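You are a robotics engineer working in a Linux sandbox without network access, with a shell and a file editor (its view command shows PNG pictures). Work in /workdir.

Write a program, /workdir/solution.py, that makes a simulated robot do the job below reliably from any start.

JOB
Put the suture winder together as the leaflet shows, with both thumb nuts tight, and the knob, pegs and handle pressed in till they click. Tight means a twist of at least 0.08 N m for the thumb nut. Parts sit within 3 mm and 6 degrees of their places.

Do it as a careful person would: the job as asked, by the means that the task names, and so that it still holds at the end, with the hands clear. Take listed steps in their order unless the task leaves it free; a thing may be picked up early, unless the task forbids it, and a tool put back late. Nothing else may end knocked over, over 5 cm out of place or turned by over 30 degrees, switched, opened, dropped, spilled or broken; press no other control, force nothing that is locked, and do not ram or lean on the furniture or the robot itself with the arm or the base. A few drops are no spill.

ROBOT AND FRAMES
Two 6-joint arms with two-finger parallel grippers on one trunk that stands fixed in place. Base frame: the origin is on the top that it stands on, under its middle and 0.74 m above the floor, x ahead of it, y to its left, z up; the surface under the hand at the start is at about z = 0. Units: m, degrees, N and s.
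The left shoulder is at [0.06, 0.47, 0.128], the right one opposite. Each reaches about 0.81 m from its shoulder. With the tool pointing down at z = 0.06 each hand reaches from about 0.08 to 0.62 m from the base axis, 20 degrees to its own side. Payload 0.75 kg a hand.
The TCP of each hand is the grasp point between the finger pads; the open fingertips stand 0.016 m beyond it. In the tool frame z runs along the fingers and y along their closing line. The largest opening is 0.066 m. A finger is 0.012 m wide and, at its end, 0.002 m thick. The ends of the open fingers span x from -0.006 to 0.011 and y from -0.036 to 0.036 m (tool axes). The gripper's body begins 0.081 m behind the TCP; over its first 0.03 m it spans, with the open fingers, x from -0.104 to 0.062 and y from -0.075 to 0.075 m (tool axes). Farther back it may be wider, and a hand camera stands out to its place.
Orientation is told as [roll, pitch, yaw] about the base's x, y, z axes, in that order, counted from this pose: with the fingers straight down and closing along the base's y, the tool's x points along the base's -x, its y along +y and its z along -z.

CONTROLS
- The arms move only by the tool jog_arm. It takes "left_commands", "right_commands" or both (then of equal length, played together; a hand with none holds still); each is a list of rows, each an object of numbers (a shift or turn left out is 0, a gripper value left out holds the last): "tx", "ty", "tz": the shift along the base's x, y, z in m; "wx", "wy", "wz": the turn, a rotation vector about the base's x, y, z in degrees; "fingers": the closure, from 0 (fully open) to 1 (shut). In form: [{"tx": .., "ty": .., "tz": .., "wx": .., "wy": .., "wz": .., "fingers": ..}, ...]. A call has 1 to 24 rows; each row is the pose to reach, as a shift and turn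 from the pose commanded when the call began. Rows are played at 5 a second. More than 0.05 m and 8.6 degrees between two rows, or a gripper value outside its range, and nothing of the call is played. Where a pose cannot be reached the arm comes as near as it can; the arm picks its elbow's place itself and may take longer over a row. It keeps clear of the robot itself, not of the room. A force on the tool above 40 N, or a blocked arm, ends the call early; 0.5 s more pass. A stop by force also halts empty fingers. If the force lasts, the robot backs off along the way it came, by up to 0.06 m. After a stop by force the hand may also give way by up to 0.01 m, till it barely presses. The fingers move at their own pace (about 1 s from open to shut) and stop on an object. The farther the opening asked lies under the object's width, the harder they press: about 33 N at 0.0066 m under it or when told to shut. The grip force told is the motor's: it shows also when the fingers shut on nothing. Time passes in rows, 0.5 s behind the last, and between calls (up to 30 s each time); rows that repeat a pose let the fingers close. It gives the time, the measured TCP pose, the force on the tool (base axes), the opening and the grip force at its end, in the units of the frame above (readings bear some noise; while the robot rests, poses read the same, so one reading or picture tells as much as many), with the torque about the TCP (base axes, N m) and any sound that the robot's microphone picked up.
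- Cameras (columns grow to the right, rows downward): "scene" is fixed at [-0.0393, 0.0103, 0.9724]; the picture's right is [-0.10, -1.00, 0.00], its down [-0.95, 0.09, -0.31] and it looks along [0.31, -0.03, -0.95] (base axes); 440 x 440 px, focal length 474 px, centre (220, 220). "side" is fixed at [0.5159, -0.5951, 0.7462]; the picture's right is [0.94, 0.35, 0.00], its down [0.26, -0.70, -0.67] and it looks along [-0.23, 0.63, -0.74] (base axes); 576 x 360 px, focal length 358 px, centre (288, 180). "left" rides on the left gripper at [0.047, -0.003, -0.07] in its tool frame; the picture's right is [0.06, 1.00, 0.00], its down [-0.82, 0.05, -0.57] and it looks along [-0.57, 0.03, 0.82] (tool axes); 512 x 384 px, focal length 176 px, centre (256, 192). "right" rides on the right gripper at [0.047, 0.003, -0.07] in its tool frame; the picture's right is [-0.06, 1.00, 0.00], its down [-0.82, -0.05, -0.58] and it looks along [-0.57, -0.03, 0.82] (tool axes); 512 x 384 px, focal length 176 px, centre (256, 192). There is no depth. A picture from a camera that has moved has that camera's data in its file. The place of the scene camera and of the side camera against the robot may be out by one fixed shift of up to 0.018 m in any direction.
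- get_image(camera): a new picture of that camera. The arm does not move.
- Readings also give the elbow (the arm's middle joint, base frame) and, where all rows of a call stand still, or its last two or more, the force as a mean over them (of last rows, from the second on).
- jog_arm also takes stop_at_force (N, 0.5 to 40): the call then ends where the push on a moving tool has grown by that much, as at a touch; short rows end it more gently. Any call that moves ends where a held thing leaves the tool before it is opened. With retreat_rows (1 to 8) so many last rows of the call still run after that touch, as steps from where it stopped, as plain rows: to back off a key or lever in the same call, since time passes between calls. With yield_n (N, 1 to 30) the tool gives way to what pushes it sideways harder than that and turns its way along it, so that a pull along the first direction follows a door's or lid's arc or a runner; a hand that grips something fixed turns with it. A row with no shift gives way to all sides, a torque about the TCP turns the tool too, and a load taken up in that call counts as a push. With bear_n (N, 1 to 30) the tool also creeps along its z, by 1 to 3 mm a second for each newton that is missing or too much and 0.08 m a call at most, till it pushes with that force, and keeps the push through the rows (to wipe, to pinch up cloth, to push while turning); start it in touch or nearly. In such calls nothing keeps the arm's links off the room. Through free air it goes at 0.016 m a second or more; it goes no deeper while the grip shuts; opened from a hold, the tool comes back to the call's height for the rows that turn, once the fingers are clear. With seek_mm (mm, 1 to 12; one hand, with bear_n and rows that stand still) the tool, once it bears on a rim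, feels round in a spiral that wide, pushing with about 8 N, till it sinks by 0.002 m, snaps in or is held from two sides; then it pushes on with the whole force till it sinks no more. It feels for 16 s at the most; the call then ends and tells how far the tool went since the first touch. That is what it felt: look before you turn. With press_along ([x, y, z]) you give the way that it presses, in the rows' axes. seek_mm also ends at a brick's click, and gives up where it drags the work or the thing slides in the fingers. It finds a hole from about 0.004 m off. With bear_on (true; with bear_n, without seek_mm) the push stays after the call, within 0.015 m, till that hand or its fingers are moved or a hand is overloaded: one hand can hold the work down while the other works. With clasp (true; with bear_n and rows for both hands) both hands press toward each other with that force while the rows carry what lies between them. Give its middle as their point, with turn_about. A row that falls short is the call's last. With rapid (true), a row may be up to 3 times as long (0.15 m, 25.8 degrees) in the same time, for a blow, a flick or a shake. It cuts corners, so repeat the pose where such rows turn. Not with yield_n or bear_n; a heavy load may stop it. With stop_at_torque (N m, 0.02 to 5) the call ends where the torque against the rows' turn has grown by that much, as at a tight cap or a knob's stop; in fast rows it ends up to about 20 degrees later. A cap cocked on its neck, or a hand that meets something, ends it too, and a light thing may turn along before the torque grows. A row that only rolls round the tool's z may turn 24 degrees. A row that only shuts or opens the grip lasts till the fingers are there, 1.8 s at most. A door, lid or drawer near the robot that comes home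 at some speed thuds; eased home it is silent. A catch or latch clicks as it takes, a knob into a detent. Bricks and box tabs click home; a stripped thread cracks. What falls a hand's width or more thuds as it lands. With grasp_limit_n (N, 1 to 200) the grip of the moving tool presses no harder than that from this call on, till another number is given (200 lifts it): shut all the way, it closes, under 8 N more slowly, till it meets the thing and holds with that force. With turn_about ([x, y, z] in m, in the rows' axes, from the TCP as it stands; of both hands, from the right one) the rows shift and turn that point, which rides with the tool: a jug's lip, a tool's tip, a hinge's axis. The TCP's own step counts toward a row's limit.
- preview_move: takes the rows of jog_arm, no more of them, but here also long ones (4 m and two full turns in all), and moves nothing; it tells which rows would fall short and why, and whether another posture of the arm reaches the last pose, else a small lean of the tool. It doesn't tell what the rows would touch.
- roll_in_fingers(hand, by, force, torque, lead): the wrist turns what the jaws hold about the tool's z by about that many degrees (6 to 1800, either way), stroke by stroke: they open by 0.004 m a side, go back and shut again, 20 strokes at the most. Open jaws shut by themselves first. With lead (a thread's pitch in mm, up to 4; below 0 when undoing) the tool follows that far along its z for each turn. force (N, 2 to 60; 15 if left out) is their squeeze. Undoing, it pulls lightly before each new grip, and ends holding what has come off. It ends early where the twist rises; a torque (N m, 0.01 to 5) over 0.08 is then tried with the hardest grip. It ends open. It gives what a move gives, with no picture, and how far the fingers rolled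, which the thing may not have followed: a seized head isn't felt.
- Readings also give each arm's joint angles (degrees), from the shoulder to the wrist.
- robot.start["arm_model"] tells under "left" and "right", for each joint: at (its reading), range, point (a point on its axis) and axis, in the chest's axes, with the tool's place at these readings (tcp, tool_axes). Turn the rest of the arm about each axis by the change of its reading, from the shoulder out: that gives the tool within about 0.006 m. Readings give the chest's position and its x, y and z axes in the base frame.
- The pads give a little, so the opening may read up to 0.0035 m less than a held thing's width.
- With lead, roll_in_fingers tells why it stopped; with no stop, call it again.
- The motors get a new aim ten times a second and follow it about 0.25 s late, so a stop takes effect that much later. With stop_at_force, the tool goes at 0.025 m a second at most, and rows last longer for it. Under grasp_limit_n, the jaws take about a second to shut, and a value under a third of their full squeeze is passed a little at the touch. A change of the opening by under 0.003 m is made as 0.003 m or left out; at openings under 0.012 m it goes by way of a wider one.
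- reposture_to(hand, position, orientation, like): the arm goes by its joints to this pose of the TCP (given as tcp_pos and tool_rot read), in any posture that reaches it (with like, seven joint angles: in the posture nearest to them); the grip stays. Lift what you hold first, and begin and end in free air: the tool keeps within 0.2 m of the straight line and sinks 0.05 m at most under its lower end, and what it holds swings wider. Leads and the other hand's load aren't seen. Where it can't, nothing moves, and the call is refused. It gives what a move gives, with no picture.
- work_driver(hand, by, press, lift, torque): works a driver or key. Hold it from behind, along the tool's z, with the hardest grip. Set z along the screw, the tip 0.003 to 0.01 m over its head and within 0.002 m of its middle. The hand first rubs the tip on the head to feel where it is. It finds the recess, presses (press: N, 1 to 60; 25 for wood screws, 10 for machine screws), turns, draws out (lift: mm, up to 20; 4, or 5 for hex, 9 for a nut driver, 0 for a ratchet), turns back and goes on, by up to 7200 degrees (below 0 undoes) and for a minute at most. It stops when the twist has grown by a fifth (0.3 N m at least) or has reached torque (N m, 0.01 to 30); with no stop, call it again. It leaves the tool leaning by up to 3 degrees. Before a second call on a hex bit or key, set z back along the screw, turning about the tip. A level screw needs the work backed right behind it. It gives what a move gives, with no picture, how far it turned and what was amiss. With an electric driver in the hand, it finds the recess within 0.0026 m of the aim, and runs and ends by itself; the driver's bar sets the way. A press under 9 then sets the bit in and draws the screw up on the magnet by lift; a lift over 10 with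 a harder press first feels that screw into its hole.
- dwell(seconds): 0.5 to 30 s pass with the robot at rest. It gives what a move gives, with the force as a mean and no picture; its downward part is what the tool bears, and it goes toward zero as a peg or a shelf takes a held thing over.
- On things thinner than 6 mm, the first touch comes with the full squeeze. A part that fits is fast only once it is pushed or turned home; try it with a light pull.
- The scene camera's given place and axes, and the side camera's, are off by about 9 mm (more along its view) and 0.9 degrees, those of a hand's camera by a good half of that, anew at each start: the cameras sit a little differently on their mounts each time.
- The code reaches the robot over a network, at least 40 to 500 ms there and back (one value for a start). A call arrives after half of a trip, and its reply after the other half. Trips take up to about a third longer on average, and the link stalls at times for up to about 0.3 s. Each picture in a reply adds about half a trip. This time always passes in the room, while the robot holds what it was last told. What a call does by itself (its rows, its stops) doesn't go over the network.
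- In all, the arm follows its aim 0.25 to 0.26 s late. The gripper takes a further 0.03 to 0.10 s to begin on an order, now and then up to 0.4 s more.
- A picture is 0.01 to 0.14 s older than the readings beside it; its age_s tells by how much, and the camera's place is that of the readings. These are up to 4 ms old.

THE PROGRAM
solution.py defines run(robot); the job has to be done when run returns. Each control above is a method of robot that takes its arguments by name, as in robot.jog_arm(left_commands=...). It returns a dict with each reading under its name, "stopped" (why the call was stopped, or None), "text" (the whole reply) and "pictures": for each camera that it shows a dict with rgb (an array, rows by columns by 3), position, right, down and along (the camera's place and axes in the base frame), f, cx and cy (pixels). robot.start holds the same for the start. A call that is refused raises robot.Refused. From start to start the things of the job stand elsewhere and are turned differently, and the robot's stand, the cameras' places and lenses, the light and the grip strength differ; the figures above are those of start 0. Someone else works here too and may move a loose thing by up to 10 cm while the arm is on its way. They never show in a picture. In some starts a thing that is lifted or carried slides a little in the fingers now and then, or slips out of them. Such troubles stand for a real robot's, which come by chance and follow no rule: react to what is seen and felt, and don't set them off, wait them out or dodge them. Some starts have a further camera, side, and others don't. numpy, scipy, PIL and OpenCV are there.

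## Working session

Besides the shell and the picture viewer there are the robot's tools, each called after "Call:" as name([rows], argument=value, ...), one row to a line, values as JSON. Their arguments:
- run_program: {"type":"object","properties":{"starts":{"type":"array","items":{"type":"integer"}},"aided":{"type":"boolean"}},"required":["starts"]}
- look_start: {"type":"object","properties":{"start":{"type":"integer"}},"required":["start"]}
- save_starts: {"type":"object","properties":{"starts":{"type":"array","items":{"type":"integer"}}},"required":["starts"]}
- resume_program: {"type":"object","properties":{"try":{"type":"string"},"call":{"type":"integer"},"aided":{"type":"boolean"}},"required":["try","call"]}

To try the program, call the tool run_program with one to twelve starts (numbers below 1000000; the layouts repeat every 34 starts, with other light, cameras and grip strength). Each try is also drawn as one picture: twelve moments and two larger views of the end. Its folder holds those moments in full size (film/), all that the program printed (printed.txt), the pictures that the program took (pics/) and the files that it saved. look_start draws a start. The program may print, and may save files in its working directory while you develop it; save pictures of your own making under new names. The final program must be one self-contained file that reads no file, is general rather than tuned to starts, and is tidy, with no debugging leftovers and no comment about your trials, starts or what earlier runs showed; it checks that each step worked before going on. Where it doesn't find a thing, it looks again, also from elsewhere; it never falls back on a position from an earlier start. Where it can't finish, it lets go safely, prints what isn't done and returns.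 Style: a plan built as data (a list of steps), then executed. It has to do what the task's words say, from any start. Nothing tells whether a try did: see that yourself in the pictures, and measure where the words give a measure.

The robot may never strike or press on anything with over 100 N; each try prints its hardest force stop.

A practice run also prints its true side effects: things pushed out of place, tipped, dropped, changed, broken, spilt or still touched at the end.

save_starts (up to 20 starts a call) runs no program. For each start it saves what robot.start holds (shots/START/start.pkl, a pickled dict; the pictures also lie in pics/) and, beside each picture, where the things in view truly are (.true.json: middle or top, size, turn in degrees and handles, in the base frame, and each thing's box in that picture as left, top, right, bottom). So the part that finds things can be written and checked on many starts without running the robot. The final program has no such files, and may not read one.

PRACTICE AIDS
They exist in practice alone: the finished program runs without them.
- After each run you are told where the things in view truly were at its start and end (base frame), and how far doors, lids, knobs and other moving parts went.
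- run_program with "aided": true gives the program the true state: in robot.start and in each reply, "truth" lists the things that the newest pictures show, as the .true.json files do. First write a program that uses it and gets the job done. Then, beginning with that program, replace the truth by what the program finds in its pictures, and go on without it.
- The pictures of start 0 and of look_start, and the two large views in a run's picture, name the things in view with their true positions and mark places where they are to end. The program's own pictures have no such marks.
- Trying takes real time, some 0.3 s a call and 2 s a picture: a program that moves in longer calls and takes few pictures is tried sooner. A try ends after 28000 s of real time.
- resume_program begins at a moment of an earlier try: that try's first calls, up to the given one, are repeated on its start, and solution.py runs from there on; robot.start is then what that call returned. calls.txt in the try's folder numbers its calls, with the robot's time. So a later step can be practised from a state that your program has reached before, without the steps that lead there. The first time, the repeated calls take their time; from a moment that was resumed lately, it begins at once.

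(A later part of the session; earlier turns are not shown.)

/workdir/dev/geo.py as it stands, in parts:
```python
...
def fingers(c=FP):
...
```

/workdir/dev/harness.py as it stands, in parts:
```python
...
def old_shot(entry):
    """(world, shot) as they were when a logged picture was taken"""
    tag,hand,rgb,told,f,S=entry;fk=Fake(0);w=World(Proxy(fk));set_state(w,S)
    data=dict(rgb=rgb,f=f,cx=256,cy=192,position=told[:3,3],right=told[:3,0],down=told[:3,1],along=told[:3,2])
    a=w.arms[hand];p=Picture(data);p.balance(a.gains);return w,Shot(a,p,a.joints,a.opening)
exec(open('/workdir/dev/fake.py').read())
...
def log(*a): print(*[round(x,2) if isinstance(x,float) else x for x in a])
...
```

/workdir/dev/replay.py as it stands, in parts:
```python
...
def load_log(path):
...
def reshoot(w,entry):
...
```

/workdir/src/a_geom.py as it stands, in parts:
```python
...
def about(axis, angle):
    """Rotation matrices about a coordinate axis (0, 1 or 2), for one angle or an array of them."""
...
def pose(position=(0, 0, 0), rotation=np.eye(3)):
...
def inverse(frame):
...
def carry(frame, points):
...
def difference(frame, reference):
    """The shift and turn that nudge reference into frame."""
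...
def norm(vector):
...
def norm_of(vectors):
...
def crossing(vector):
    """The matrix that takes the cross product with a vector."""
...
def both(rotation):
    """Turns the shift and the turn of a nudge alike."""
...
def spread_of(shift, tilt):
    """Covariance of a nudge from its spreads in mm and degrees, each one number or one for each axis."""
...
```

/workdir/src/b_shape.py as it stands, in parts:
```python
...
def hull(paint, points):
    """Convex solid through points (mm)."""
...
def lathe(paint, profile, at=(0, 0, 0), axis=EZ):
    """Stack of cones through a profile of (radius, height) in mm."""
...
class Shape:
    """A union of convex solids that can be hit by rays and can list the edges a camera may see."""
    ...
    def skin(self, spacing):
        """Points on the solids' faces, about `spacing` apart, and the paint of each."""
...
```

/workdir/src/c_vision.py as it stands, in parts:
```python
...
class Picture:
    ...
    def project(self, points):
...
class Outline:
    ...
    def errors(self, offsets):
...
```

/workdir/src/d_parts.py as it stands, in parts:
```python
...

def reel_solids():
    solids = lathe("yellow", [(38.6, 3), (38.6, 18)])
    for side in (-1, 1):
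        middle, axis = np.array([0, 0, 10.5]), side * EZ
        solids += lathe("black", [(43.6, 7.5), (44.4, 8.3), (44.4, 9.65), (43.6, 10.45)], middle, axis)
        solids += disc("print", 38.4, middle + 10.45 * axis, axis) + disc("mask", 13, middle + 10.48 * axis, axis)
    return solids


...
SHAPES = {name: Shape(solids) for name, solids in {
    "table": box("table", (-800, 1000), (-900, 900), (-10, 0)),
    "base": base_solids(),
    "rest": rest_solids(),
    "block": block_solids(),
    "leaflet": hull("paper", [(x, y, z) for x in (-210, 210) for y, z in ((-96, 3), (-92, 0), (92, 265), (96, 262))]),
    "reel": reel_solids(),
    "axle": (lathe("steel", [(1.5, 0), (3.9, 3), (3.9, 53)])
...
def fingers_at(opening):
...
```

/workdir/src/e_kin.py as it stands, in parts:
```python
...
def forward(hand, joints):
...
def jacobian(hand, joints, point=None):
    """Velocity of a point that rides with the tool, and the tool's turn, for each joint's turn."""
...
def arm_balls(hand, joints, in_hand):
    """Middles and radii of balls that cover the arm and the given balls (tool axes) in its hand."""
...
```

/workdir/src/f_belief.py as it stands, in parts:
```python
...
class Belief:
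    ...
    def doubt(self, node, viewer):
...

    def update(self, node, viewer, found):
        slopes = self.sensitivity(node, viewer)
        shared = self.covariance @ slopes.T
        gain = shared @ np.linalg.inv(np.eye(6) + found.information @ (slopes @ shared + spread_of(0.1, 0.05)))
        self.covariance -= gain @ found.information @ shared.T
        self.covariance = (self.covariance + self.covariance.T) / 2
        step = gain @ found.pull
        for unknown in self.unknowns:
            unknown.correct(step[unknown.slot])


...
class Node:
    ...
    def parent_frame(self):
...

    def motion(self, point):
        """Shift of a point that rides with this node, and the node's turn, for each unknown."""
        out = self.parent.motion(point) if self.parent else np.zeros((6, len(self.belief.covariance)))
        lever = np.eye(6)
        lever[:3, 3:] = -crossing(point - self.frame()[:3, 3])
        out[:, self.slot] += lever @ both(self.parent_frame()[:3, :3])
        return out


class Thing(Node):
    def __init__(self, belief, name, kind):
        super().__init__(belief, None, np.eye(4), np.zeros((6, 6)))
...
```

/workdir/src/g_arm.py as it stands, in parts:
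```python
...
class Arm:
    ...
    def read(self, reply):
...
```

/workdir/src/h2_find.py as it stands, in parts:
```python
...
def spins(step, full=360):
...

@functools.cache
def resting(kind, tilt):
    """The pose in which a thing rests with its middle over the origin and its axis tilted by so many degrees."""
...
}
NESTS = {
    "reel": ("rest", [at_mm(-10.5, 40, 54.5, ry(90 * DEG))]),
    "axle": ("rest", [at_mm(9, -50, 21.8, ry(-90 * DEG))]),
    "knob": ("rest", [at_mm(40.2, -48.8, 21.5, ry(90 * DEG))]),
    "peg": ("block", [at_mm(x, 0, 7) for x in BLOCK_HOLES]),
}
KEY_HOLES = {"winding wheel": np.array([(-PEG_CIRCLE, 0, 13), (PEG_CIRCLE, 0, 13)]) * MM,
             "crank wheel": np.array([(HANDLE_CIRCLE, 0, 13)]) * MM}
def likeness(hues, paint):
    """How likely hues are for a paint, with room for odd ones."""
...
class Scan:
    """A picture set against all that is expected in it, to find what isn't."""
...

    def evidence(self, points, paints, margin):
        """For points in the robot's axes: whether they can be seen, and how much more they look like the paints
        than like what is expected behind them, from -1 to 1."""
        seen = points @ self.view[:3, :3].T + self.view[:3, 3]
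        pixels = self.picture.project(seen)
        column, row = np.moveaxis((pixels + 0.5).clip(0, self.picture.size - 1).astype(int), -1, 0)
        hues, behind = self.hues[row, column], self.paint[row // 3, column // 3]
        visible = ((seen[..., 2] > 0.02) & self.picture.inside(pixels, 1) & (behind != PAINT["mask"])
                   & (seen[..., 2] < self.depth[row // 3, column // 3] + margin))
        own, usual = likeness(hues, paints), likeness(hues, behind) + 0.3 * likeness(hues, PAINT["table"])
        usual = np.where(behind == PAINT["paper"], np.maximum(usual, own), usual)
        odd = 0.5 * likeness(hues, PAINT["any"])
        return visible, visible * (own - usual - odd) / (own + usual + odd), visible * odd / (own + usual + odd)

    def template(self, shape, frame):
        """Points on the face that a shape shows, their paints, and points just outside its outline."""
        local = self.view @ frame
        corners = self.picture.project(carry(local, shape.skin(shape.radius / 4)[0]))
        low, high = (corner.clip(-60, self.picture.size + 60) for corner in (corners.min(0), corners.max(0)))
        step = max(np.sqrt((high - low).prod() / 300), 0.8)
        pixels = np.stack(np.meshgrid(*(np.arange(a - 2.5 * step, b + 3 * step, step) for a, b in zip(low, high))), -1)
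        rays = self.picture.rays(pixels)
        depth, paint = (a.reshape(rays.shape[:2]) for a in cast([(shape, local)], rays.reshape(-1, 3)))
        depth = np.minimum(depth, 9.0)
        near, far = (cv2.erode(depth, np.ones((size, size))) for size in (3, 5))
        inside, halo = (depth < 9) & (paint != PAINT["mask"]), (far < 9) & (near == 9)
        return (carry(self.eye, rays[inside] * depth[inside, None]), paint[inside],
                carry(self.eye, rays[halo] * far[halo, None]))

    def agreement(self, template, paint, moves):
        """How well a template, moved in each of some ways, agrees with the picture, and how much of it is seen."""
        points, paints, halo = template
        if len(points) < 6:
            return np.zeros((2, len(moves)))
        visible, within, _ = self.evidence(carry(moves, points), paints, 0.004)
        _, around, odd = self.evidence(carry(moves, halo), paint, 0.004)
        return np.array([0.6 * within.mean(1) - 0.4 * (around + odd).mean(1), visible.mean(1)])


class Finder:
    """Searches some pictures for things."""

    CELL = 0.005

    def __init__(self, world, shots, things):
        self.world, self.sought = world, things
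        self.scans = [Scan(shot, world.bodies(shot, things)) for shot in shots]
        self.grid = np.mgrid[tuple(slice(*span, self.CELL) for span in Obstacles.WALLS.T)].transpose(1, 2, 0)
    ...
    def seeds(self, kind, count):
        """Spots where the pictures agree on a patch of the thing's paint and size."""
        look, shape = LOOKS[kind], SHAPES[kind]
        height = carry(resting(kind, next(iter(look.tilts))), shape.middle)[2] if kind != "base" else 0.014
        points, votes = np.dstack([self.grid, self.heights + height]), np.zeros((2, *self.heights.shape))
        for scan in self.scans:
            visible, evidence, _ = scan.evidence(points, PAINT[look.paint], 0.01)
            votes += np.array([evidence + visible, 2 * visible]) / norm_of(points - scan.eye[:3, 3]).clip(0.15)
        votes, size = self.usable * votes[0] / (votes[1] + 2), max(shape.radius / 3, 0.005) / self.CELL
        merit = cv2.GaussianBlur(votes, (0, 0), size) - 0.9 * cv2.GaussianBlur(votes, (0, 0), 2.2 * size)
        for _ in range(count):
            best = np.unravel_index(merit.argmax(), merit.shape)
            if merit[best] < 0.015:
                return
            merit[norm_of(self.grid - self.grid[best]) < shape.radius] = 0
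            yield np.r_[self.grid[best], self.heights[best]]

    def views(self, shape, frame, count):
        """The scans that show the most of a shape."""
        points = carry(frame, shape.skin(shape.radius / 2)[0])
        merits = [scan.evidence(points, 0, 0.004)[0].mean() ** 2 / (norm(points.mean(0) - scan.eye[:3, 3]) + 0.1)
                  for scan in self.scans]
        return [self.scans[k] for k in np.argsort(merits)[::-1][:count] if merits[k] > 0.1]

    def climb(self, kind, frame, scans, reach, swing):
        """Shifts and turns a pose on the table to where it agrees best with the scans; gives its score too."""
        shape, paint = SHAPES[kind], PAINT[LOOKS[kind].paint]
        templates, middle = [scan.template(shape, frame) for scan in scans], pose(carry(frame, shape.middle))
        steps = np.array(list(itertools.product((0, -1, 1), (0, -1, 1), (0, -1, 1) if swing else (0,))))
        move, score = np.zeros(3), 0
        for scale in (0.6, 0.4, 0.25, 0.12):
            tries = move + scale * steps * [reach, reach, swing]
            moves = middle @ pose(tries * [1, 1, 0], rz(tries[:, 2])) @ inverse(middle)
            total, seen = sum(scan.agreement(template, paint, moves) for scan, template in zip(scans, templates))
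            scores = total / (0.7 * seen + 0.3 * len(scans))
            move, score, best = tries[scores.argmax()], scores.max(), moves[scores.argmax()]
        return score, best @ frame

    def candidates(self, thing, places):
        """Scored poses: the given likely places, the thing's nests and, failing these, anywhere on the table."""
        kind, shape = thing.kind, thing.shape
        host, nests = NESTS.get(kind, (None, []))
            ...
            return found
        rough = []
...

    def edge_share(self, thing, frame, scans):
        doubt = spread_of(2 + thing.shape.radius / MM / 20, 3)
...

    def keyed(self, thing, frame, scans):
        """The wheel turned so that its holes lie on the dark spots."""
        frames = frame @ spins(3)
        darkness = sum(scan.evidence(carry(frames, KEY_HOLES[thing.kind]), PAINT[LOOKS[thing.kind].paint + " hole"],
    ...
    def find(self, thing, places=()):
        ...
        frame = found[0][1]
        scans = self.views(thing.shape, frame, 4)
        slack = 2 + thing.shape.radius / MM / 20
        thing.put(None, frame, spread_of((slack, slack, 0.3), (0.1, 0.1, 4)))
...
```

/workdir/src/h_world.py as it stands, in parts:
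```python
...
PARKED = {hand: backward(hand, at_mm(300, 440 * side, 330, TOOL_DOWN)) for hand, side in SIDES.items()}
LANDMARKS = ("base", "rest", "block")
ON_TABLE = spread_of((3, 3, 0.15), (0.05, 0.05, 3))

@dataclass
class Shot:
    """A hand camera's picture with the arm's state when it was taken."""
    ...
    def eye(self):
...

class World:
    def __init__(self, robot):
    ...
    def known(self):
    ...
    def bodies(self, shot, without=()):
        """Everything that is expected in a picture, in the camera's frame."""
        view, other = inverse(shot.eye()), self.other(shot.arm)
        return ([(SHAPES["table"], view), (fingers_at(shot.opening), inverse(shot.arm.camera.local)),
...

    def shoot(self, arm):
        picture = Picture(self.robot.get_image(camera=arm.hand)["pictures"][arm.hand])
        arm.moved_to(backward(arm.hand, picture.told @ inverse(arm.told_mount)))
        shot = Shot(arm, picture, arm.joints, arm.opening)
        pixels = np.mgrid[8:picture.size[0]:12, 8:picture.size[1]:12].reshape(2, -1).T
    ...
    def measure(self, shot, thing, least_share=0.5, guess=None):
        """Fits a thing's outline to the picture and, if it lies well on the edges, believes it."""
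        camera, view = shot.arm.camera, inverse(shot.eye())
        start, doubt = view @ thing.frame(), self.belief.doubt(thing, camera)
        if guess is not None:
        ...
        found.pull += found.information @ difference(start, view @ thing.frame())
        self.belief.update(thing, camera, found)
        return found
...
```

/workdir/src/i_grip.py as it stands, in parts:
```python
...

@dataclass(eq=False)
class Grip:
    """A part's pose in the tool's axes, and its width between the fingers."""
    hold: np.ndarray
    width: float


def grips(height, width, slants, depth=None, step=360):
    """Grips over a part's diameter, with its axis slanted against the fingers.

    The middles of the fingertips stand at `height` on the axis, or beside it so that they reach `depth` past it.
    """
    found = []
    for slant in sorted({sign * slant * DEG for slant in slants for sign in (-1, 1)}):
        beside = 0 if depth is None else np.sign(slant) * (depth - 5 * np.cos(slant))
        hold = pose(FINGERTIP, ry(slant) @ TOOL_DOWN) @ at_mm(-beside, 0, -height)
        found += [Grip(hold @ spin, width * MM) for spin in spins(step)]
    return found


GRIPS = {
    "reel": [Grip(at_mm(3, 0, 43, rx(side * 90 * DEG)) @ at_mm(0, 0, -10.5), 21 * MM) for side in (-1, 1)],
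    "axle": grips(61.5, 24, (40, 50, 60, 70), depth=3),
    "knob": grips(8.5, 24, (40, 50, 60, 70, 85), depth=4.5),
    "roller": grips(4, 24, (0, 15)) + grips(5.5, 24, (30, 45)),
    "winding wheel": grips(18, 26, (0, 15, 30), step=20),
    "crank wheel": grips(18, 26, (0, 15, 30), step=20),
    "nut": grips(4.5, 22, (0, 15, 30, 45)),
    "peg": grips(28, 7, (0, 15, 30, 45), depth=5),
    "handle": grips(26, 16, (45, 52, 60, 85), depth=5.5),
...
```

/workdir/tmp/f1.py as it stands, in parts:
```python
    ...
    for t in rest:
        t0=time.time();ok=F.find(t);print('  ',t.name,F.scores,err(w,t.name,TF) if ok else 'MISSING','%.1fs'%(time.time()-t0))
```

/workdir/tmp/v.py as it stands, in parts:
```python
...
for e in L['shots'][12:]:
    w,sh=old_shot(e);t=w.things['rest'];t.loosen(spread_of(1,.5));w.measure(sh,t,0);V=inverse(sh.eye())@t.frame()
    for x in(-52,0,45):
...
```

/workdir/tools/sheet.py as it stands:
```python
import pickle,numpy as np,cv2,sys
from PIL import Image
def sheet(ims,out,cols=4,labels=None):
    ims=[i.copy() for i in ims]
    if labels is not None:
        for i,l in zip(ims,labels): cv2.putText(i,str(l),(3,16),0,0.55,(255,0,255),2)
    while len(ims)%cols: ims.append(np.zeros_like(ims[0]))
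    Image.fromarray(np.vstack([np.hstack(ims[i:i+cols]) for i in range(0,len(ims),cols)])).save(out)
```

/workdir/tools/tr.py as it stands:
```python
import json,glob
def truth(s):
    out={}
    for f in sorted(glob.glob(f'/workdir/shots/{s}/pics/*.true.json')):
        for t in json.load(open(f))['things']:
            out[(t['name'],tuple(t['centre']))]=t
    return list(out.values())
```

```bash
cd /workdir; python3 - <<'E'
p='src/f_belief.py';s=open(p).read()
s=s.replace('''    def motion(self, point):
        """Shift of a point that rides with this node, and the node's turn, for each unknown."""
        out = self.parent.motion(point) if self.parent else np.zeros((6, len(self.belief.covariance)))
        lever = np.eye(6)
        lever[:3, 3:] = -crossing(point - self.frame()[:3, 3])
        out[:, self.slot] += lever @ both(self.parent_frame()[:3, :3])
        return out
''','''    def motion(self, point):
        """Shift of a point that rides with this node, and the node's turn, for each unknown."""
        out = self.parent.motion(point) if self.parent else np.zeros((6, len(self.belief.covariance)))
        out[:, self.slot] += self.own_motion(point, self.parent_frame())
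        return out

    def own_motion(self, point, parent_frame):
        lever = np.eye(6)
        lever[:3, 3:] = -crossing(point - (parent_frame @ self.local)[:3, 3])
        return lever @ both(parent_frame[:3, :3])
''').replace("def update(self, node, viewer, found):","def update(self, node, viewer, found, noise=spread_of(0.1, 0.05)):").replace("(slopes @ shared + spread_of(0.1, 0.05))","(slopes @ shared + noise)")
open(p,'w').write(s)
p='src/h_world.py';s=open(p).read()
a=s.index('@dataclass\nclass Shot');b=s.index('class World:')
s=s[:a]+'''@dataclass(eq=False)
class Shot:
    """A hand camera's picture with the arm's state when it was taken."""
    arm: Arm
    picture: Picture
    joints: np.ndarray
    opening: float

    def fresh(self):
        return self.joints is self.arm.joints

    def posture(self):
        return self.joints + self.arm.errors.angles + self.fresh() * self.arm.play.angles

    def frame(self):
        return forward(self.arm.hand, self.posture()) @ self.arm.camera.local

    def motion(self, point):
        arm, out = self.arm, np.zeros((6, len(self.arm.belief.covariance)))
        out[:, arm.errors.slot] = jacobian(arm.hand, self.posture(), point)
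        out[:, arm.play.slot] = self.fresh() * out[:, arm.errors.slot]
        out[:, arm.camera.slot] = arm.camera.own_motion(point, forward(arm.hand, self.posture()))
        return out

    def noise(self):
        return spread_of(0.1, 0.05) if self.fresh() else spread_of(0.7, 0.12)


'''+s[b:]
s=s.replace("camera, view = shot.arm.camera, inverse(shot.eye())","view = inverse(shot.eye())").replace("self.belief.doubt(thing, camera)","self.belief.doubt(thing, shot) + shot.noise()").replace("self.belief.update(thing, camera, found)","self.belief.update(thing, shot, found, shot.noise())")
open(p,'w').write(s)
E
sed -i 's/shot\.eye()/shot.frame()/g; s/sh\.eye()/sh.frame()/g' src/*.py dev/*.py; python3 tmp/f1.py 2 12 | sed 's/np.float64//g'
```

```text
2 base True [0.7, 0.7, 0.7, 0.68, 0.61] 27.7/1 2.5s
[('r', (0.89)), ('l', (0.81)), ('l', (0.79)), ('r', (0.88)), ('l', (0.73)), ('r', (0.9)), ('l', None)]
[('r', (0.89)), ('l', (0.81)), ('l', (0.63)), ('r', (0.89)), ('l', (0.71)), ('r', (0.9)), ('l', (0.82))]
4.0/0 [array([-0.72,  1.82, -3.21,  1.22,  2.02, -1.02]), array([-0.08,  0.95, -1.37,  0.08,  0.72, -0.34])] 3.4s
   leaflet [0.44, 0.42, 0.41, 0.39, 0.38] 445.5/174 1.4s
   rest [0.72, 0.7, 0.7, 0.7, 0.7] 4.3/91 1.4s
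   block [0.86, 0.86, 0.86, 0.86, 0.85] 1.6/1 0.9s
   winding wheel [0.83] 0.9/0 0.4s
   crank wheel [0.8] 3.4/139 0.4s
   reel [0.31, 0.3] 431.2/3 1.0s
   axle [0.39, 0.37, 0.37, 0.36, 0.34] 175.2/32 1.0s
   knob [0.79, 0.79, 0.79, 0.78, 0.77] 3.1/2 1.2s
   roller [0.58, 0.55, 0.55, 0.54, 0.49] 4.7/0 0.8s
   first nut [0.58] 2.5/0 0.6s
   second nut [0.43, 0.42, 0.4, 0.39] 5.0/90 0.6s
   handle [0.48, 0.47, 0.46, 0.46, 0.41] 617.4/54 0.9s
   first peg [0.46, 0.46, 0.4, 0.4] 308.7/90 0.6s
   second peg [0.37, 0.35, 0.34, 0.34, 0.34] 324.6/90 0.6s
12 base True [0.69, 0.69, 0.67, 0.65, 0.64] 2.6/0 2.1s
[('l', (0.8)), ('l', (0.84)), ('r', (0.82)), ('r', (0.71)), ('l', (0.72)), ('r', (0.76)), ('l', (0.88)), ('l', (0.95)), ('r', (0.92))]
[('l', (0.8)), ('l', (0.83)), ('r', (0.82)), ('r', (0.67)), ('l', (0.79)), ('r', (0.78)), ('l', (0.88)), ('l', (0.97)), ('r', (0.92))]
0.7/0 [array([-0.1 , -0.1 ,  0.12,  0.25, -0.01, -0.35]), array([ 0.01,  0.4 , -1.02,  0.05,  0.81,  0.38])] 3.0s
   leaflet [0.51, 0.48, 0.47, 0.42] 754.0/155 1.3s
   rest [0.73, 0.73, 0.73, 0.73, 0.72] 0.7/0 1.2s
   block [0.87, 0.86, 0.84, 0.84, 0.84] 0.9/1 0.9s
   winding wheel [0.9] 0.9/0 0.3s
   crank wheel [0.86] 1.3/2 0.3s
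   reel [0.58] 1.4/0 0.1s
   axle [0.62] 0.7/1 0.0s
   knob [0.79] 1.4/2 0.0s
   roller [0.81, 0.75, 0.74, 0.73, 0.71] 0.7/0 0.8s
   first nut [0.75, 0.67, 0.66, 0.63] 2.1/0 0.7s
   second nut [0.62, 0.54, 0.53, 0.52, 0.51] 4.9/90 0.8s
   handle [0.49, 0.48, 0.45, 0.42, 0.4] 451.0/63 1.0s
   first peg [0.4, 0.4, 0.39, 0.39, 0.38, 0.37] 1.8/0 0.7s
   second peg [0.4, 0.4, 0.39, 0.39, 0.38] 214.7/90 0.7s
```

```bash
cd /workdir; cat > tmp/f2.py <<'E'
exec(open('/workdir/dev/lib.py').read());exec(open('/workdir/dev/harness.py').read());exec(open('/workdir/dev/replay.py').read())
ims=[]
for s in (2,12,5,26):
    L,w=load_log(f'runs/011_start{s}/log.pkl');shots=[reshoot(w,e) for e in L['log'] if e[0]=='survey']
    u,v=np.meshgrid(np.arange(-230,230,1.),np.arange(290,-20,-1.));T=w.things['leaflet'].frame()
    P=carry(T,np.dstack([u,-96+(v-3)*188/262,v])*MM);acc=[]
    for sh in shots:
        sc=Scan(sh,w.bodies(sh));vis=sc.evidence(P,0,.01)[0];px=sh.picture.project(carry(sc.view,P)).astype(np.float32)
        c=cv2.remap(sh.picture.rgb,px[...,0],px[...,1],1);c[~vis]=np.nan;acc.append(c)
    im=np.nan_to_num(np.nanmedian(acc,0)).astype(np.uint8);ims.append(im)
sheet(ims,'tmp/a.png',2)
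import json
print([(s,round(t['yaw']),np.round(t['centre'][:2],2).tolist()) for s in range(34) for t in truth(s) if t['name']=='leaflet'])
E
python3 tmp/f2.py 2>/dev/null
```

```text
[(0, -90, [0.63, -0.01]), (1, -91, [0.58, 0.01]), (2, -91, [0.53, 0.1]), (3, -89, [0.63, -0.01]), (4, -90, [0.63, -0.02]), (5, -90, [0.63, -0.02]), (6, -90, [0.61, -0.03]), (7, -95, [0.61, -0.03]), (8, -91, [0.63, -0.07]), (9, -89, [0.63, -0.02]), (11, -90, [0.63, -0.02]), (12, -89, [0.63, 0.04]), (13, -89, [0.62, -0.0]), (14, -90, [0.62, -0.02]), (15, -90, [0.63, -0.02]), (16, -90, [0.52, -0.02]), (17, -90, [0.58, -0.02]), (18, -92, [0.62, -0.04]), (19, -80, [0.6, -0.01]), (20, -88, [0.62, -0.01]), (21, -89, [0.57, 0.01]), (22, -90, [0.63, 0.03]), (23, -90, [0.63, -0.01]), (24, -90, [0.58, 0.04]), (25, -90, [0.63, 0.03]), (26, -90, [0.63, -0.02]), (27, -92, [0.62, 0.03]), (28, -89, [0.61, -0.0]), (29, -90, [0.63, -0.04]), (30, -90, [0.64, -0.0]), (31, -86, [0.6, -0.03]), (32, -90, [0.63, -0.02]), (33, -89, [0.63, -0.05])]
```

View /workdir/tmp/a.png

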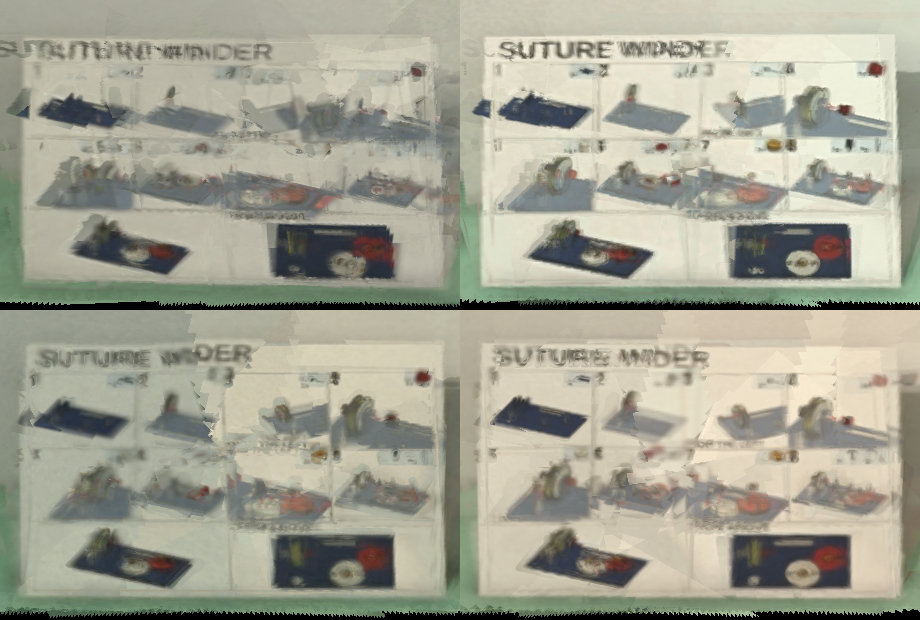

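```bash
cd /workdir; cat > tmp/f2.py <<'E'
exec(open('/workdir/dev/lib.py').read());exec(open('/workdir/dev/harness.py').read());exec(open('/workdir/dev/replay.py').read())
print([t for t in truth(2) if t['name']=='leaflet'])
ims=[]
for s in (2,12,5,26):
    L,w=load_log(f'runs/011_start{s}/log.pkl');shots=[reshoot(w,e) for e in L['log'] if e[0] in('survey','base')]
    u,v=np.meshgrid(np.arange(-230,230,1.),np.arange(290,-20,-1.));T=w.things['leaflet'].frame();scs=[Scan(sh,w.bodies(sh,[w.things['leaflet']])) for sh in shots]
    def views(y0,y1,st):
        P=carry(T,np.dstack([u,y0+v*(y1-y0)/265,v])[::st,::st]*MM);acc=[]
        for sc in scs:
            vis=sc.evidence(P,0,.01)[0];px=sc.picture.project(carry(sc.view,P)).astype(np.float32)
            c=cv2.remap(sc.picture.smooth,px[...,0],px[...,1],1);c[~vis]=np.nan;acc.append(c)
        return np.array(acc)
    best=[]
    for y0 in range(-104,-80,4):
        for y1 in range(20,110,8):
            A=np.log(views(y0,y1,4)[:,8:70,8:108,0]+10);A=A-np.nanmedian(A,axis=(1,2),keepdims=True)
            best.append((np.nanmean(abs(A-np.nanmedian(A,0))),y0,y1))
    print(s,[(round(float(a),4),b,c) for a,b,c in sorted(best)[:3]]);_,y0,y1=min(best)
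    ims.append(np.nan_to_num(np.nanmedian(views(y0,y1,1),0)).clip(0,255).astype(np.uint8))
sheet(ims,'tmp/a.png',2)
E
python3 tmp/f2.py 2>/dev/null
```

```text
[{'name': 'leaflet', 'centre': [0.532, 0.105, 0.133], 'size': [0.42, 0.193, 0.265], 'yaw': -91.0, 'tilt': 0, 'foot_top_z': [0.0, 0.265], 'box': [93, 0, 283, 166]}]
2 [(0.1287, -100, 60), (0.1294, -100, 68), (0.1301, -96, 52)]
12 [(0.1002, -100, 52), (0.1021, -100, 60), (0.1034, -104, 60)]
5 [(0.0953, -104, 60), (0.0974, -100, 52), (0.0978, -100, 60)]
26 [(0.0991, -104, 60), (0.1007, -100, 60), (0.1012, -100, 52)]
```

View /workdir/tmp/a.png

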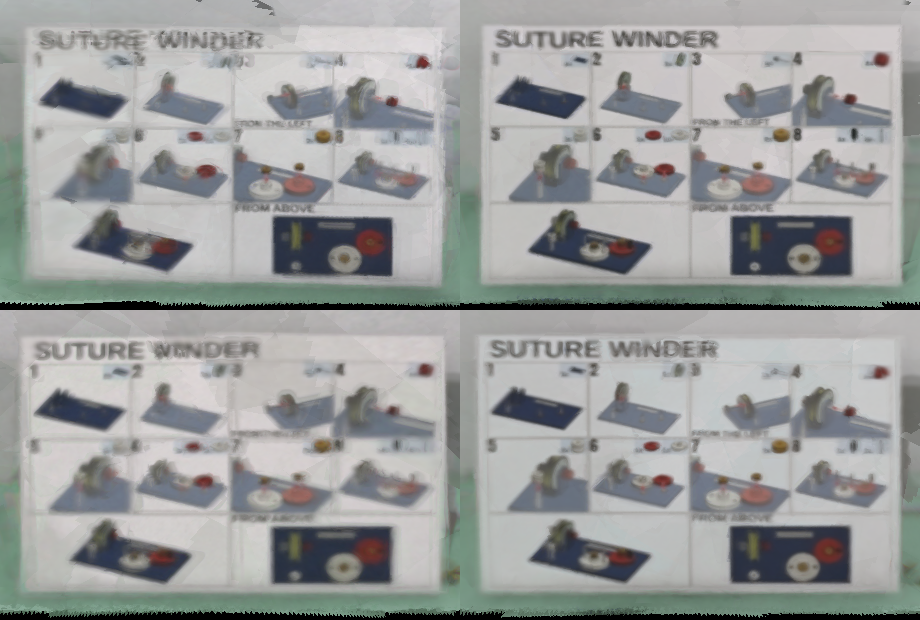

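```bash
cd /workdir; python3 - <<'E'
p='src/d_parts.py';s=open(p).read()
a=s.index('    "leaflet": hull(');b=s.index('    "reel": reel_solids()')
s=s[:a]+'    "leaflet": leaflet_solids(),\n'+s[b:]
s=s.replace('''def reel_solids():''','''def leaflet_solids():
    """A tent card with three dark pictures; the rest of its print is masked."""
    def patch(paint, corners, proud):
        return hull(paint, [(x, 0.578 * z - 97 - proud + y, z) for x, z in corners for y in (0, 1)])

    def oblong(xs, zs):
        return list(itertools.product(xs, zs))

    return (patch("paper", oblong((-210, 210), (2, 265)), 0)
            + hull("mask", [(x, y, z) for x in (-205, 205) for y, z in ((-85, 0), (96, 0), (58, 258))])
            + patch("mask", oblong((-202, 202), (80, 261)), 0.3) + patch("mask", oblong((-135, -60), (28, 80)), 0.9)
            + patch("blue", [(-195, 187), (-180, 206), (-103, 193), (-112, 171)], 0.6)
            + patch("blue", [(-163, 37), (-138, 60), (-37, 43), (-54, 19)], 0.6)
            + patch("blue", oblong((41, 162), (15, 73)), 0.6) + patch("mask", oblong((95, 158), (17, 64)), 0.9))


def reel_solids():''')
open(p,'w').write(s)

p='src/b_shape.py';s=open(p).read()
s=s.rstrip()+'''


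class Balls:
    """Balls (x, y, z, radius) that hide whatever is behind them."""

    middle, radius = np.zeros(3), np.inf

    def __init__(self, balls):
        self.balls = balls

    def hit(self, origin, rays):
        middles, squares = self.balls[:, :3] - origin, (rays ** 2).sum(1)[:, None]
        along = rays @ middles.T
        inside = along ** 2 - squares * ((middles ** 2).sum(1) - self.balls[:, 3] ** 2)
        depth = np.where((inside > 0) & (along > 0), along / squares, np.inf).min(1)
        return depth, np.full(len(rays), PAINT["mask"])


'''
open(p,'w').write(s)

p='src/h_world.py';s=open(p).read()
s=s.replace('''    opening: float

    def fresh''','''    opening: float
    robot_parts: list

    def fresh''')
a=s.index('        view, other = inverse(shot.frame())');b=s.index('    def shoot(')
s=s[:a]+'''        things = [(thing.shape, thing.frame()) for thing in self.known() if thing not in without]
        view = inverse(shot.frame())
        return ([(SHAPES["table"], view), (fingers_at(shot.opening), inverse(shot.arm.camera.local))]
                + [(shape, view @ frame) for shape, frame in shot.robot_parts + things])

    def robot_parts(self, arm):
        """What an arm's camera may see of the robot, apart from its own fingers."""
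        other = self.other(arm)
        balls = [np.c_[arm_balls(other.hand, other.posture(), BODY_BALLS[::3] + [0, 0, 0, 0.008])],
                 np.c_[arm_balls(arm.hand, arm.posture(), np.zeros((0, 4)))][:-3]]
        return [(Balls(np.vstack(balls)), np.eye(4)), (FIXTURES, np.eye(4)), (fingers_at(other.opening), other.frame())]

'''+s[b:]
s=s.replace("Shot(arm, picture, arm.joints, arm.opening)","Shot(arm, picture, arm.joints, arm.opening, self.robot_parts(arm))")
s=s.replace('''LANDMARKS =''','''FIXTURES = Shape(lathe("mask", [(58, 0), (58, 25), (40, 70), (26, 90), (26, 900)])
                 + [solid for x, y, _ in SHOULDERS.values() for solid in
                    lathe("mask", [(105, 0), (105, 40), (80, 80), (70, 190)], (x / MM, y / MM, 0))])
LANDMARKS =''')
open(p,'w').write(s)
p='dev/harness.py';s=open(p).read()
s=s.replace("Shot(a,p,a.joints,a.opening)","Shot(a,p,a.joints,a.opening,w.robot_parts(a))")
open(p,'w').write(s)

p='src/h2_find.py';s=open(p).read()
a=s.index('@functools.cache\ndef resting');b=s.index('NESTS = {')
s=s[:a]+'''@dataclass
class Look:
    """A thing's most telling patch: its paint, radius and middle (mm); and the tilts at which the thing can rest,
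    the usual one first, each with the span of turns on the table that look different."""
    paint: str
    size: float
    anchor: tuple
    tilts: dict


LOOKS = {
    "base": Look("blue", 100, (0, 0, 14), {0: 360}),
    "leaflet": Look("blue", 30, (80, -71, 44), {0: 360}),
    "rest": Look("wood", 85, (0, 0, 10), {0: 360}),
    "block": Look("wood", 35, (0, 0, 14), {0: 180}),
    "reel": Look("black", 30, (0, 0, 10.5), {90: 180, 0: 1}),
    "axle": Look("black", 11, (0, 0, 61), {80.8: 360, 180: 1}),
    "knob": Look("red", 11, (0, 0, 9), {90: 360, 0: 1, 180: 1}),
    "roller": Look("white", 12, (0, 0, 10), {0: 1, 90: 180}),
    "winding wheel": Look("white", 41, (0, 0, 10), {0: 1}),
    "crank wheel": Look("red", 36, (0, 0, 10), {0: 1}),
    "nut": Look("brass", 11, (0, 0, 6), {0: 1, 90: 180}),
    "peg": Look("steel", 10, (0, 0, 31), {90: 180}),
    "handle": Look("black", 11, (0, 0, 28), {90: 360}),
}


@functools.cache
def resting(kind, tilt=None):
    """The pose in which a thing rests at a tilt, with its patch over the origin."""
    tilt = next(iter(LOOKS[kind].tilts)) if tilt is None else tilt
    rotation = ry(tilt * DEG)
    lowest = (SHAPES[kind].skin(0.002)[0] @ rotation[2]).min() if tilt else 0
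    return pose(-np.r_[(rotation @ LOOKS[kind].anchor)[:2] * MM, lowest], rotation)


'''+s[b:]
a=s.index('    def evidence(');b=s.index('    def template(')
s=s[:a]+'''    def at(self, points, margin=0.004):
        """For points in the robot's axes: whether they can be seen, their hues, and the paint expected there."""
        seen = points @ self.view[:3, :3].T + self.view[:3, 3]
        pixels = self.picture.project(seen)
        column, row = np.moveaxis((pixels + 0.5).clip(0, self.picture.size - 1).astype(int), -1, 0)
        behind, depth = self.paint[row // 3, column // 3], self.depth[row // 3, column // 3]
        visible = (seen[..., 2] > 0.02) & self.picture.inside(pixels, 1) & (seen[..., 2] < depth + margin)
        return visible & (behind != PAINT["mask"]), self.hues[row, column], behind

    def chances(self, points, paints, margin=0.004):
        """The chances that points show the paints, what is expected behind them, or something else; 0 if hidden."""
        visible, hues, behind = self.at(points, margin)
        chances = np.array([likeness(hues, paints), likeness(hues, behind) + 0.3 * likeness(hues, PAINT["table"]),
                            0.5 * likeness(hues, PAINT["any"])])
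        return chances * (visible / chances.sum(0))

'''+s[b:]
a=s.index('    def agreement(');b=s.index('class Finder')
s=s[:a]+'''    def agreement(self, template, moves):
        """How well a template, moved in each of some ways, agrees with the picture, and how much of it is seen."""
        points, paints, halo = template
        if len(points) < 6 or len(halo) < 6:
            return np.zeros((2, len(moves)))
        own, usual, odd = self.chances(carry(moves, points), paints).mean(-1)
        more, ground, clutter = self.chances(carry(moves, halo), np.bincount(paints).argmax()).mean(-1)
        return np.array([0.6 * (own - usual - odd) + 0.4 * (ground - more - clutter), own + usual + odd])


'''+s[b:]
a=s.index('        look, shape = LOOKS[kind], SHAPES[kind]');b=s.index('        for _ in range(count):')
s=s[:a]+'''        look, votes = LOOKS[kind], np.zeros((2, *self.heights.shape))
        points = np.dstack([self.grid, self.heights + carry(resting(kind), np.array(look.anchor) * MM)[2]])
        for scan in self.scans:
            chances = scan.chances(points, PAINT[look.paint], 0.01)
            votes += np.array([chances[0], chances.sum(0)]) / norm_of(points - scan.eye[:3, 3]).clip(0.15)
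        votes, size = self.usable * votes[0] / (votes[1] + 1), 0.5 * look.size * MM / self.CELL
        merit = cv2.GaussianBlur(votes, (0, 0), size) - cv2.GaussianBlur(votes, (0, 0), 2.2 * size)
'''+s[b:]
s=s.replace("merit[norm_of(self.grid - self.grid[best]) < shape.radius] = 0","merit[norm_of(self.grid - self.grid[best]) < 2 * look.size * MM] = 0")
s=s.replace("scan.evidence(points, 0, 0.004)[0].mean()","scan.at(points)[0].mean()")
s=s.replace('''        shape, paint = SHAPES[kind], PAINT[LOOKS[kind].paint]
        templates, middle = [scan.template(shape, frame) for scan in scans], pose(carry(frame, shape.middle))
''','''        templates = [scan.template(SHAPES[kind], frame) for scan in scans]
        middle = pose(carry(frame, np.array(LOOKS[kind].anchor) * MM))
''').replace("scan.agreement(template, paint, moves)","scan.agreement(template, moves)")
a=s.index('    def candidates(');b=s.index('    def edge_share(')
s=s[:a]+'''    def tried(self, kind, frames):
        """Scores of poses as they are, give or take a little."""
        return [self.climb(kind, frame, scans, 0.003, 0) for frame in frames
                if (scans := self.views(SHAPES[kind], frame, 4))]

    def anywhere(self, kind):
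        """Scored poses in which a thing may lie about."""
        look, shape, rough, found = LOOKS[kind], SHAPES[kind], [], []
        for spot in self.seeds(kind, 4):
            for order, (tilt, span) in enumerate(look.tilts.items()):
                for frame in pose(spot) @ spins(30, span) @ resting(kind, tilt):
                    scans, swing = self.views(shape, frame, 4), (span > 1) * 15 * DEG
                    if scans:
                        score, frame = self.climb(kind, frame, scans[:2], 0.7 * look.size * MM, swing)
                        rough.append((score - 0.1 * bool(order), 0.1 * bool(order), frame, scans, swing))
        for _, handicap, frame, scans, swing in sorted(rough, key=lambda entry: -entry[0]):
            if len(found) < 4 and all(norm(difference(frame, other) / np.repeat([shape.radius, 0.8], 3)) > 0.7
                                      for _, other in found):
                for share in (1, 0.4):
                    score, frame = self.climb(kind, frame, scans, 0.4 * share * look.size * MM, share * swing)
                found.append((score - handicap, frame))
        return found

    def merit(self, thing, score, frame):
        """Tells between poses that score alike, by their edges and by the parts that nest in the thing."""
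        guests = {other.kind for other in self.sought if NESTS.get(other.kind, ("",))[0] == thing.name}
        nested = [score for kind in guests for score, _ in self.tried(kind, frame @ np.array(NESTS[kind][1]))]
        return score + 0.3 * self.edge_share(thing, frame, self.views(thing.shape, frame, 2)) + 0.2 * sum(nested)

'''+s[b:]
a=s.index('        frames = frame @ spins(3)');b=s.index('        scans = self.views(thing.shape, frame, 4)\n        slack')
s=s[:a]+'''        frames, darkness = frame @ spins(3), 0
        for scan in scans:
            visible, hues, _ = scan.at(carry(frames, KEY_HOLES[thing.kind]))
            if visible.any():
                contrast = (np.median(hues[visible, 0]) - hues[..., 0]) * visible
                darkness = darkness + contrast.sum(1) / norm(frame[:3, 3] - scan.eye[:3, 3])
        return frames[np.argmax(sum(np.roll(darkness, k) for k in range(-2, 3)))]

    def find(self, thing, places=()):
        """Looks for a thing, first at likely places, and believes it if it is there."""
        host, nests = NESTS.get(thing.kind, ("base", []))
        found = self.tried(thing.kind, list(places) + [self.world.things[host].frame() @ nest for nest in nests])
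        found = [(score + 0.15, frame) for score, frame in found]
        if max([score for score, _ in found], default=0) < 0.55:
            found += self.anywhere(thing.kind)
        found.sort(key=lambda entry: -entry[0])
        self.scores = [(round(float(score), 2), (carry(f, thing.shape.middle)[:2] / MM).round().astype(int).tolist()) for score, f in found]  # dev
        found = [(score, frame) for score, frame in found if score > max(0.3, found[0][0] - 0.12)]
        if not found:
            return False
        frame = max(found, key=lambda entry: self.merit(thing, *entry) if len(found) > 1 else 0)[1]
'''+s[b:]
open(p,'w').write(s)
p='tmp/f1.py';s=open(p).read()
s=s.replace("print('  ',t.name,F.scores,","print('  ',t.name,str(F.scores[:3]).replace(' ',''),")
open(p,'w').write(s)
E
sed -i 's/^            log(\[(s.shot.arm.hand.*$/            first_round or log([(s.shot.arm.hand[0], f and round(f.share, 2)) for s, f in zip(scans, found)])/' src/h2_find.py
python3 tmp/f1.py 2 12 | sed 's/np.float64//g'
```

```text
2 base True [(0.67, [300, -2]), (0.57, [307, -2]), (0.29, [394, -57]), (0.24, [388, -48])] 2.0/0 2.1s
[('r', (0.89)), ('l', (0.71)), ('r', (0.89)), ('l', (0.63)), ('r', (0.89)), ('l', (0.79))]
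11.1/1 [array([-1.22,  1.56, -3.33,  2.84,  2.66, -0.82]), array([ 0.04,  1.53, -1.86,  0.52,  0.16, -0.02])] 3.0s
   leaflet [(0.42,[542,108]),(0.36,[-157,-459]),(0.35,[-123,-438])] 13.6/2 0.9s
   rest [(0.61,[302,259]),(0.6,[301,259]),(0.58,[302,259])] 14.2/1 1.5s
   block [(0.71,[411,-252]),(0.41,[-264,-556]),(0.4,[-309,-611])] 5.0/1 0.6s
   winding wheel [(0.73,[375,-414]),(0.52,[732,336]),(0.32,[734,-380])] 4.2/0 0.3s
   crank wheel [(0.64,[68,-104]),(-0.0,[261,199]),(-0.05,[-340,-484])] 8.3/135 0.3s
   reel [(0.64,[337,262])] 9.4/1 0.1s
   axle [(0.54,[-69,549]),(0.54,[245,286]),(0.47,[-33,549])] 10.4/1 0.7s
   knob [(0.75,[250,211])] 9.6/1 0.0s
   roller [(0.45,[448,-88]),(0.37,[447,-87]),(0.37,[448,-85])] 495.4/90 0.8s
   first nut [(0.33,[587,-292]),(0.18,[131,-241]),(0.16,[583,-291])] 6.0/0 0.5s
   second nut [(0.18,[131,-241]),(0.01,[131,-242]),(0.01,[131,-243])] MISSING 0.5s
   handle [(0.56,[158,532]),(0.53,[165,495]),(0.52,[165,513])] 753.2/38 0.7s
   first peg [(0.51,[474,-93]),(0.51,[478,-94]),(0.48,[499,-93])] 139.6/90 0.7s
   second peg [(0.49,[539,-96]),(0.49,[591,-97]),(0.48,[575,-97])] 176.7/90 0.6s
12 base True [(0.65, [424, 53]), (0.64, [420, 54]), (0.53, [435, 55]), (0.5, [429, 53])] 2.7/0 1.9s
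[('l', (0.8)), ('l', (0.83)), ('r', (0.82)), ('r', (0.68)), ('l', (0.8)), ('r', (0.8)), ('l', (0.98)), ('r', (0.92)), ('l', (0.88))]
0.9/0 [array([-0.14, -0.15,  0.21,  0.27, -0.09, -0.35]), array([ 0.04,  0.4 , -1.03,  0.02,  0.83,  0.45])] 2.8s
   leaflet [(0.49,[631,38]),(0.29,[597,-134]),(0.29,[509,-102])] 1.7/0 0.7s
   rest [(0.73,[405,350]),(0.72,[405,348]),(0.72,[405,349])] 0.2/0 1.3s
   block [(0.86,[331,-190]),(0.7,[330,-189]),(0.53,[332,-206])] 0.7/1 0.7s
   winding wheel [(0.93,[456,-181]),(0.42,[-93,-384]),(0.41,[-87,-296])] 0.8/0 0.3s
   crank wheel [(0.86,[498,-340]),(-0.04,[334,295]),(-0.06,[-116,463])] 1.5/2 0.3s
   reel [(0.74,[444,340])] 1.1/0 0.1s
   axle [(0.76,[359,380])] 0.5/1 0.0s
   knob [(0.93,[349,309])] 1.1/3 0.0s
   roller [(0.81,[194,93]),(0.72,[194,93]),(0.7,[195,93])] 0.6/0 0.6s
   first nut [(0.74,[216,-157]),(0.61,[110,-160]),(0.61,[216,-157])] 2.1/0 0.6s
   second nut [(0.61,[110,-160]),(0.46,[111,-159]),(0.45,[111,-159])] 0.9/0 0.6s
   handle [(0.56,[273,0]),(0.5,[268,-9]),(0.47,[-59,423])] 1.2/179 0.8s
   first peg [(0.58,[682,-172]),(0.56,[653,-171]),(0.54,[592,-173])] 354.0/90 0.5s
   second peg [(0.55,[619,-174]),(0.54,[592,-173]),(0.52,[591,-174])] 1.8/0 0.6s
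```

```bash
cd /workdir; cat > tmp/f3.py <<'E'
exec(open('/workdir/dev/lib.py').read());exec(open('/workdir/dev/harness.py').read());exec(open('/workdir/dev/replay.py').read())
def comps(F,kind,frame):
    out=[]
    for sc in F.views(SHAPES[kind],frame,4):
        p,pa,h=sc.template(SHAPES[kind],frame)
        if len(p)>5: out.append(np.r_[sc.chances(p,pa).mean(-1),sc.chances(h,np.bincount(pa).argmax()).mean(-1)])
    o=np.sum(out,0);return ' '.join('%2d'%min(99,x*100) for x in np.r_[o[:3]/o[:3].sum(),o[3:]/o[3:].sum()])
for s in (2,12,5,26):
    L,w=load_log(f'runs/011_start{s}/log.pkl');shots=[reshoot(w,e) for e in L['log'] if e[0] in('survey','base')]
    for n in('roller','first nut','second nut','handle','first peg','axle'):
        t=w.things[n];F=Finder(w,shots,[t]);sc,fr=F.tried(t.kind,[t.frame()])[0]
        bad=sorted([(s_,f) for s_,f in F.anywhere(t.kind) if norm(carry(f,t.shape.middle)-t.middle())>.025],key=lambda e:-e[0])[:1]
        print(s,n[:8].ljust(8),'%.2f'%sc,comps(F,t.kind,fr),'|',*['%.2f %s %s'%(b,comps(F,t.kind,f),(f[:2,3]/MM).round()) for b,f in bad])
E
python3 tmp/f3.py
```

```text
2 roller   0.66 77 21  1  2 97  0 |
2 first nu 0.49 63 25 10  6 90  2 |
2 second n 0.53 65 17 16  0 96  2 |
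2 handle   0.42 59 39  1  4 95  0 | 0.52 95  3  0 55 43  0 [-26. 432.]
2 first pe 0.01 30 66  2 14 84  1 | 0.53 86  8  4 22 75  1 [ 619. -105.]
2 axle     0.66 75 21  3  2 94  2 | 0.54 95  2  1 43 55  0 [-103.  553.]
12 roller   0.66 69 28  1  2 97  0 |
12 first nu 0.59 69 10 19  0 94  4 |
12 second n 0.81 84  4 11  0 99  0 |
12 handle   0.63 71 26  2  2 97  0 | 0.44 93  4  1 66 32  0 [-26. 433.]
12 first pe 0.32 56 39  3 12 85  1 | 0.59 89  7  3 16 82  0 [ 554. -173.]
12 axle     0.64 73 24  2  2 96  1 | 0.45 60 38  1  7 88  3 [361. 462.]
5 roller   0.78 86 12  1  1 97  0 |
5 first nu 0.70 80 10  8  4 90  4 |
5 second n 0.57 66 18 14  0 97  2 |
5 handle   0.59 66 31  1  1 98  0 | 0.47 95  3  0 59 40  0 [-28. 426.]
5 first pe 0.04 29 67  2 11 87  1 | 0.48 79 17  3 38 59  1 [ 545. -227.]
5 axle     0.66 74 21  3  1 95  2 | 0.44 90  7  1 54 43  1 [-114.  424.]
26 roller   0.71 78 18  2  0 99  0 |
26 first nu 0.77 82  7  9  0 98  1 |
26 second n 0.67 76 10 12  0 96  2 |
26 handle   0.47 57 40  1  0 98  0 | 0.46 90  8  1 52 47  0 [-25. 417.]
26 first pe 0.23 48 48  3 12 86  1 | 0.58 88  8  2 13 85  0 [ 541. -221.]
26 axle     0.54 68 28  2  3 94  2 | 0.54 94  4  0 38 61  0 [ -1. 399.]
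```

```bash
cd /workdir; cat > tmp/f4.py <<'E'
exec(open('/workdir/dev/lib.py').read());exec(open('/workdir/dev/harness.py').read());exec(open('/workdir/dev/replay.py').read())
ims=[]
for s in (2,12,5,26):
    L,w=load_log(f'runs/011_start{s}/log.pkl');B=w.things['block'];P=[w.things[n] for n in('first peg','second peg')]
    shots=[reshoot(w,e) for e in L['log']];F=Finder(w,shots,P)
    V=F.views(B.shape,B.frame(),12)
    for sc in (V[0],V[1],V[3],V[6]):
        w.measure(sc.shot,B);c=sc.picture.project(carry(inverse(sc.shot.frame()),carry(B.frame(),[0,0,.03])));d=norm(sc.eye[:3,3]-B.middle());r=int(.085*176/d)
        ims.append(cv2.resize(cv2.getRectSubPix(sc.picture.rgb,(2*r,2*r),tuple(map(float,c))).clip(0,255).astype(np.uint8),(260,260),interpolation=cv2.INTER_CUBIC))
    F=Finder(w,[v.shot for v in V[:3]],P)
    print(s,[round(carry(inverse(B.frame()),p.middle())[0]/MM) for p in P],[(round(float(F.tried('peg',[B.frame()@n])[0][0]),2),round(float(F.edge_share(P[0],B.frame()@n,F.scans)),2)) for n in NESTS['peg'][1]])
sheet(ims,'tmp/a.png',8)
E
python3 tmp/f4.py
```

```text
2 [-46, 0] [(0.1, 0.53), (0.1, 0.33), (-0.17, 0.0)]
12 [-45, 0] [(0.22, 0.67), (0.24, 0.65), (-0.18, 0.0)]
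5 [-46, -435] [(0.34, 0.84), (0.27, 0.74), (-0.19, 0.03)]
26 [-45, 0] [(0.16, 0.6), (0.2, 0.61), (-0.12, 0.02)]
```

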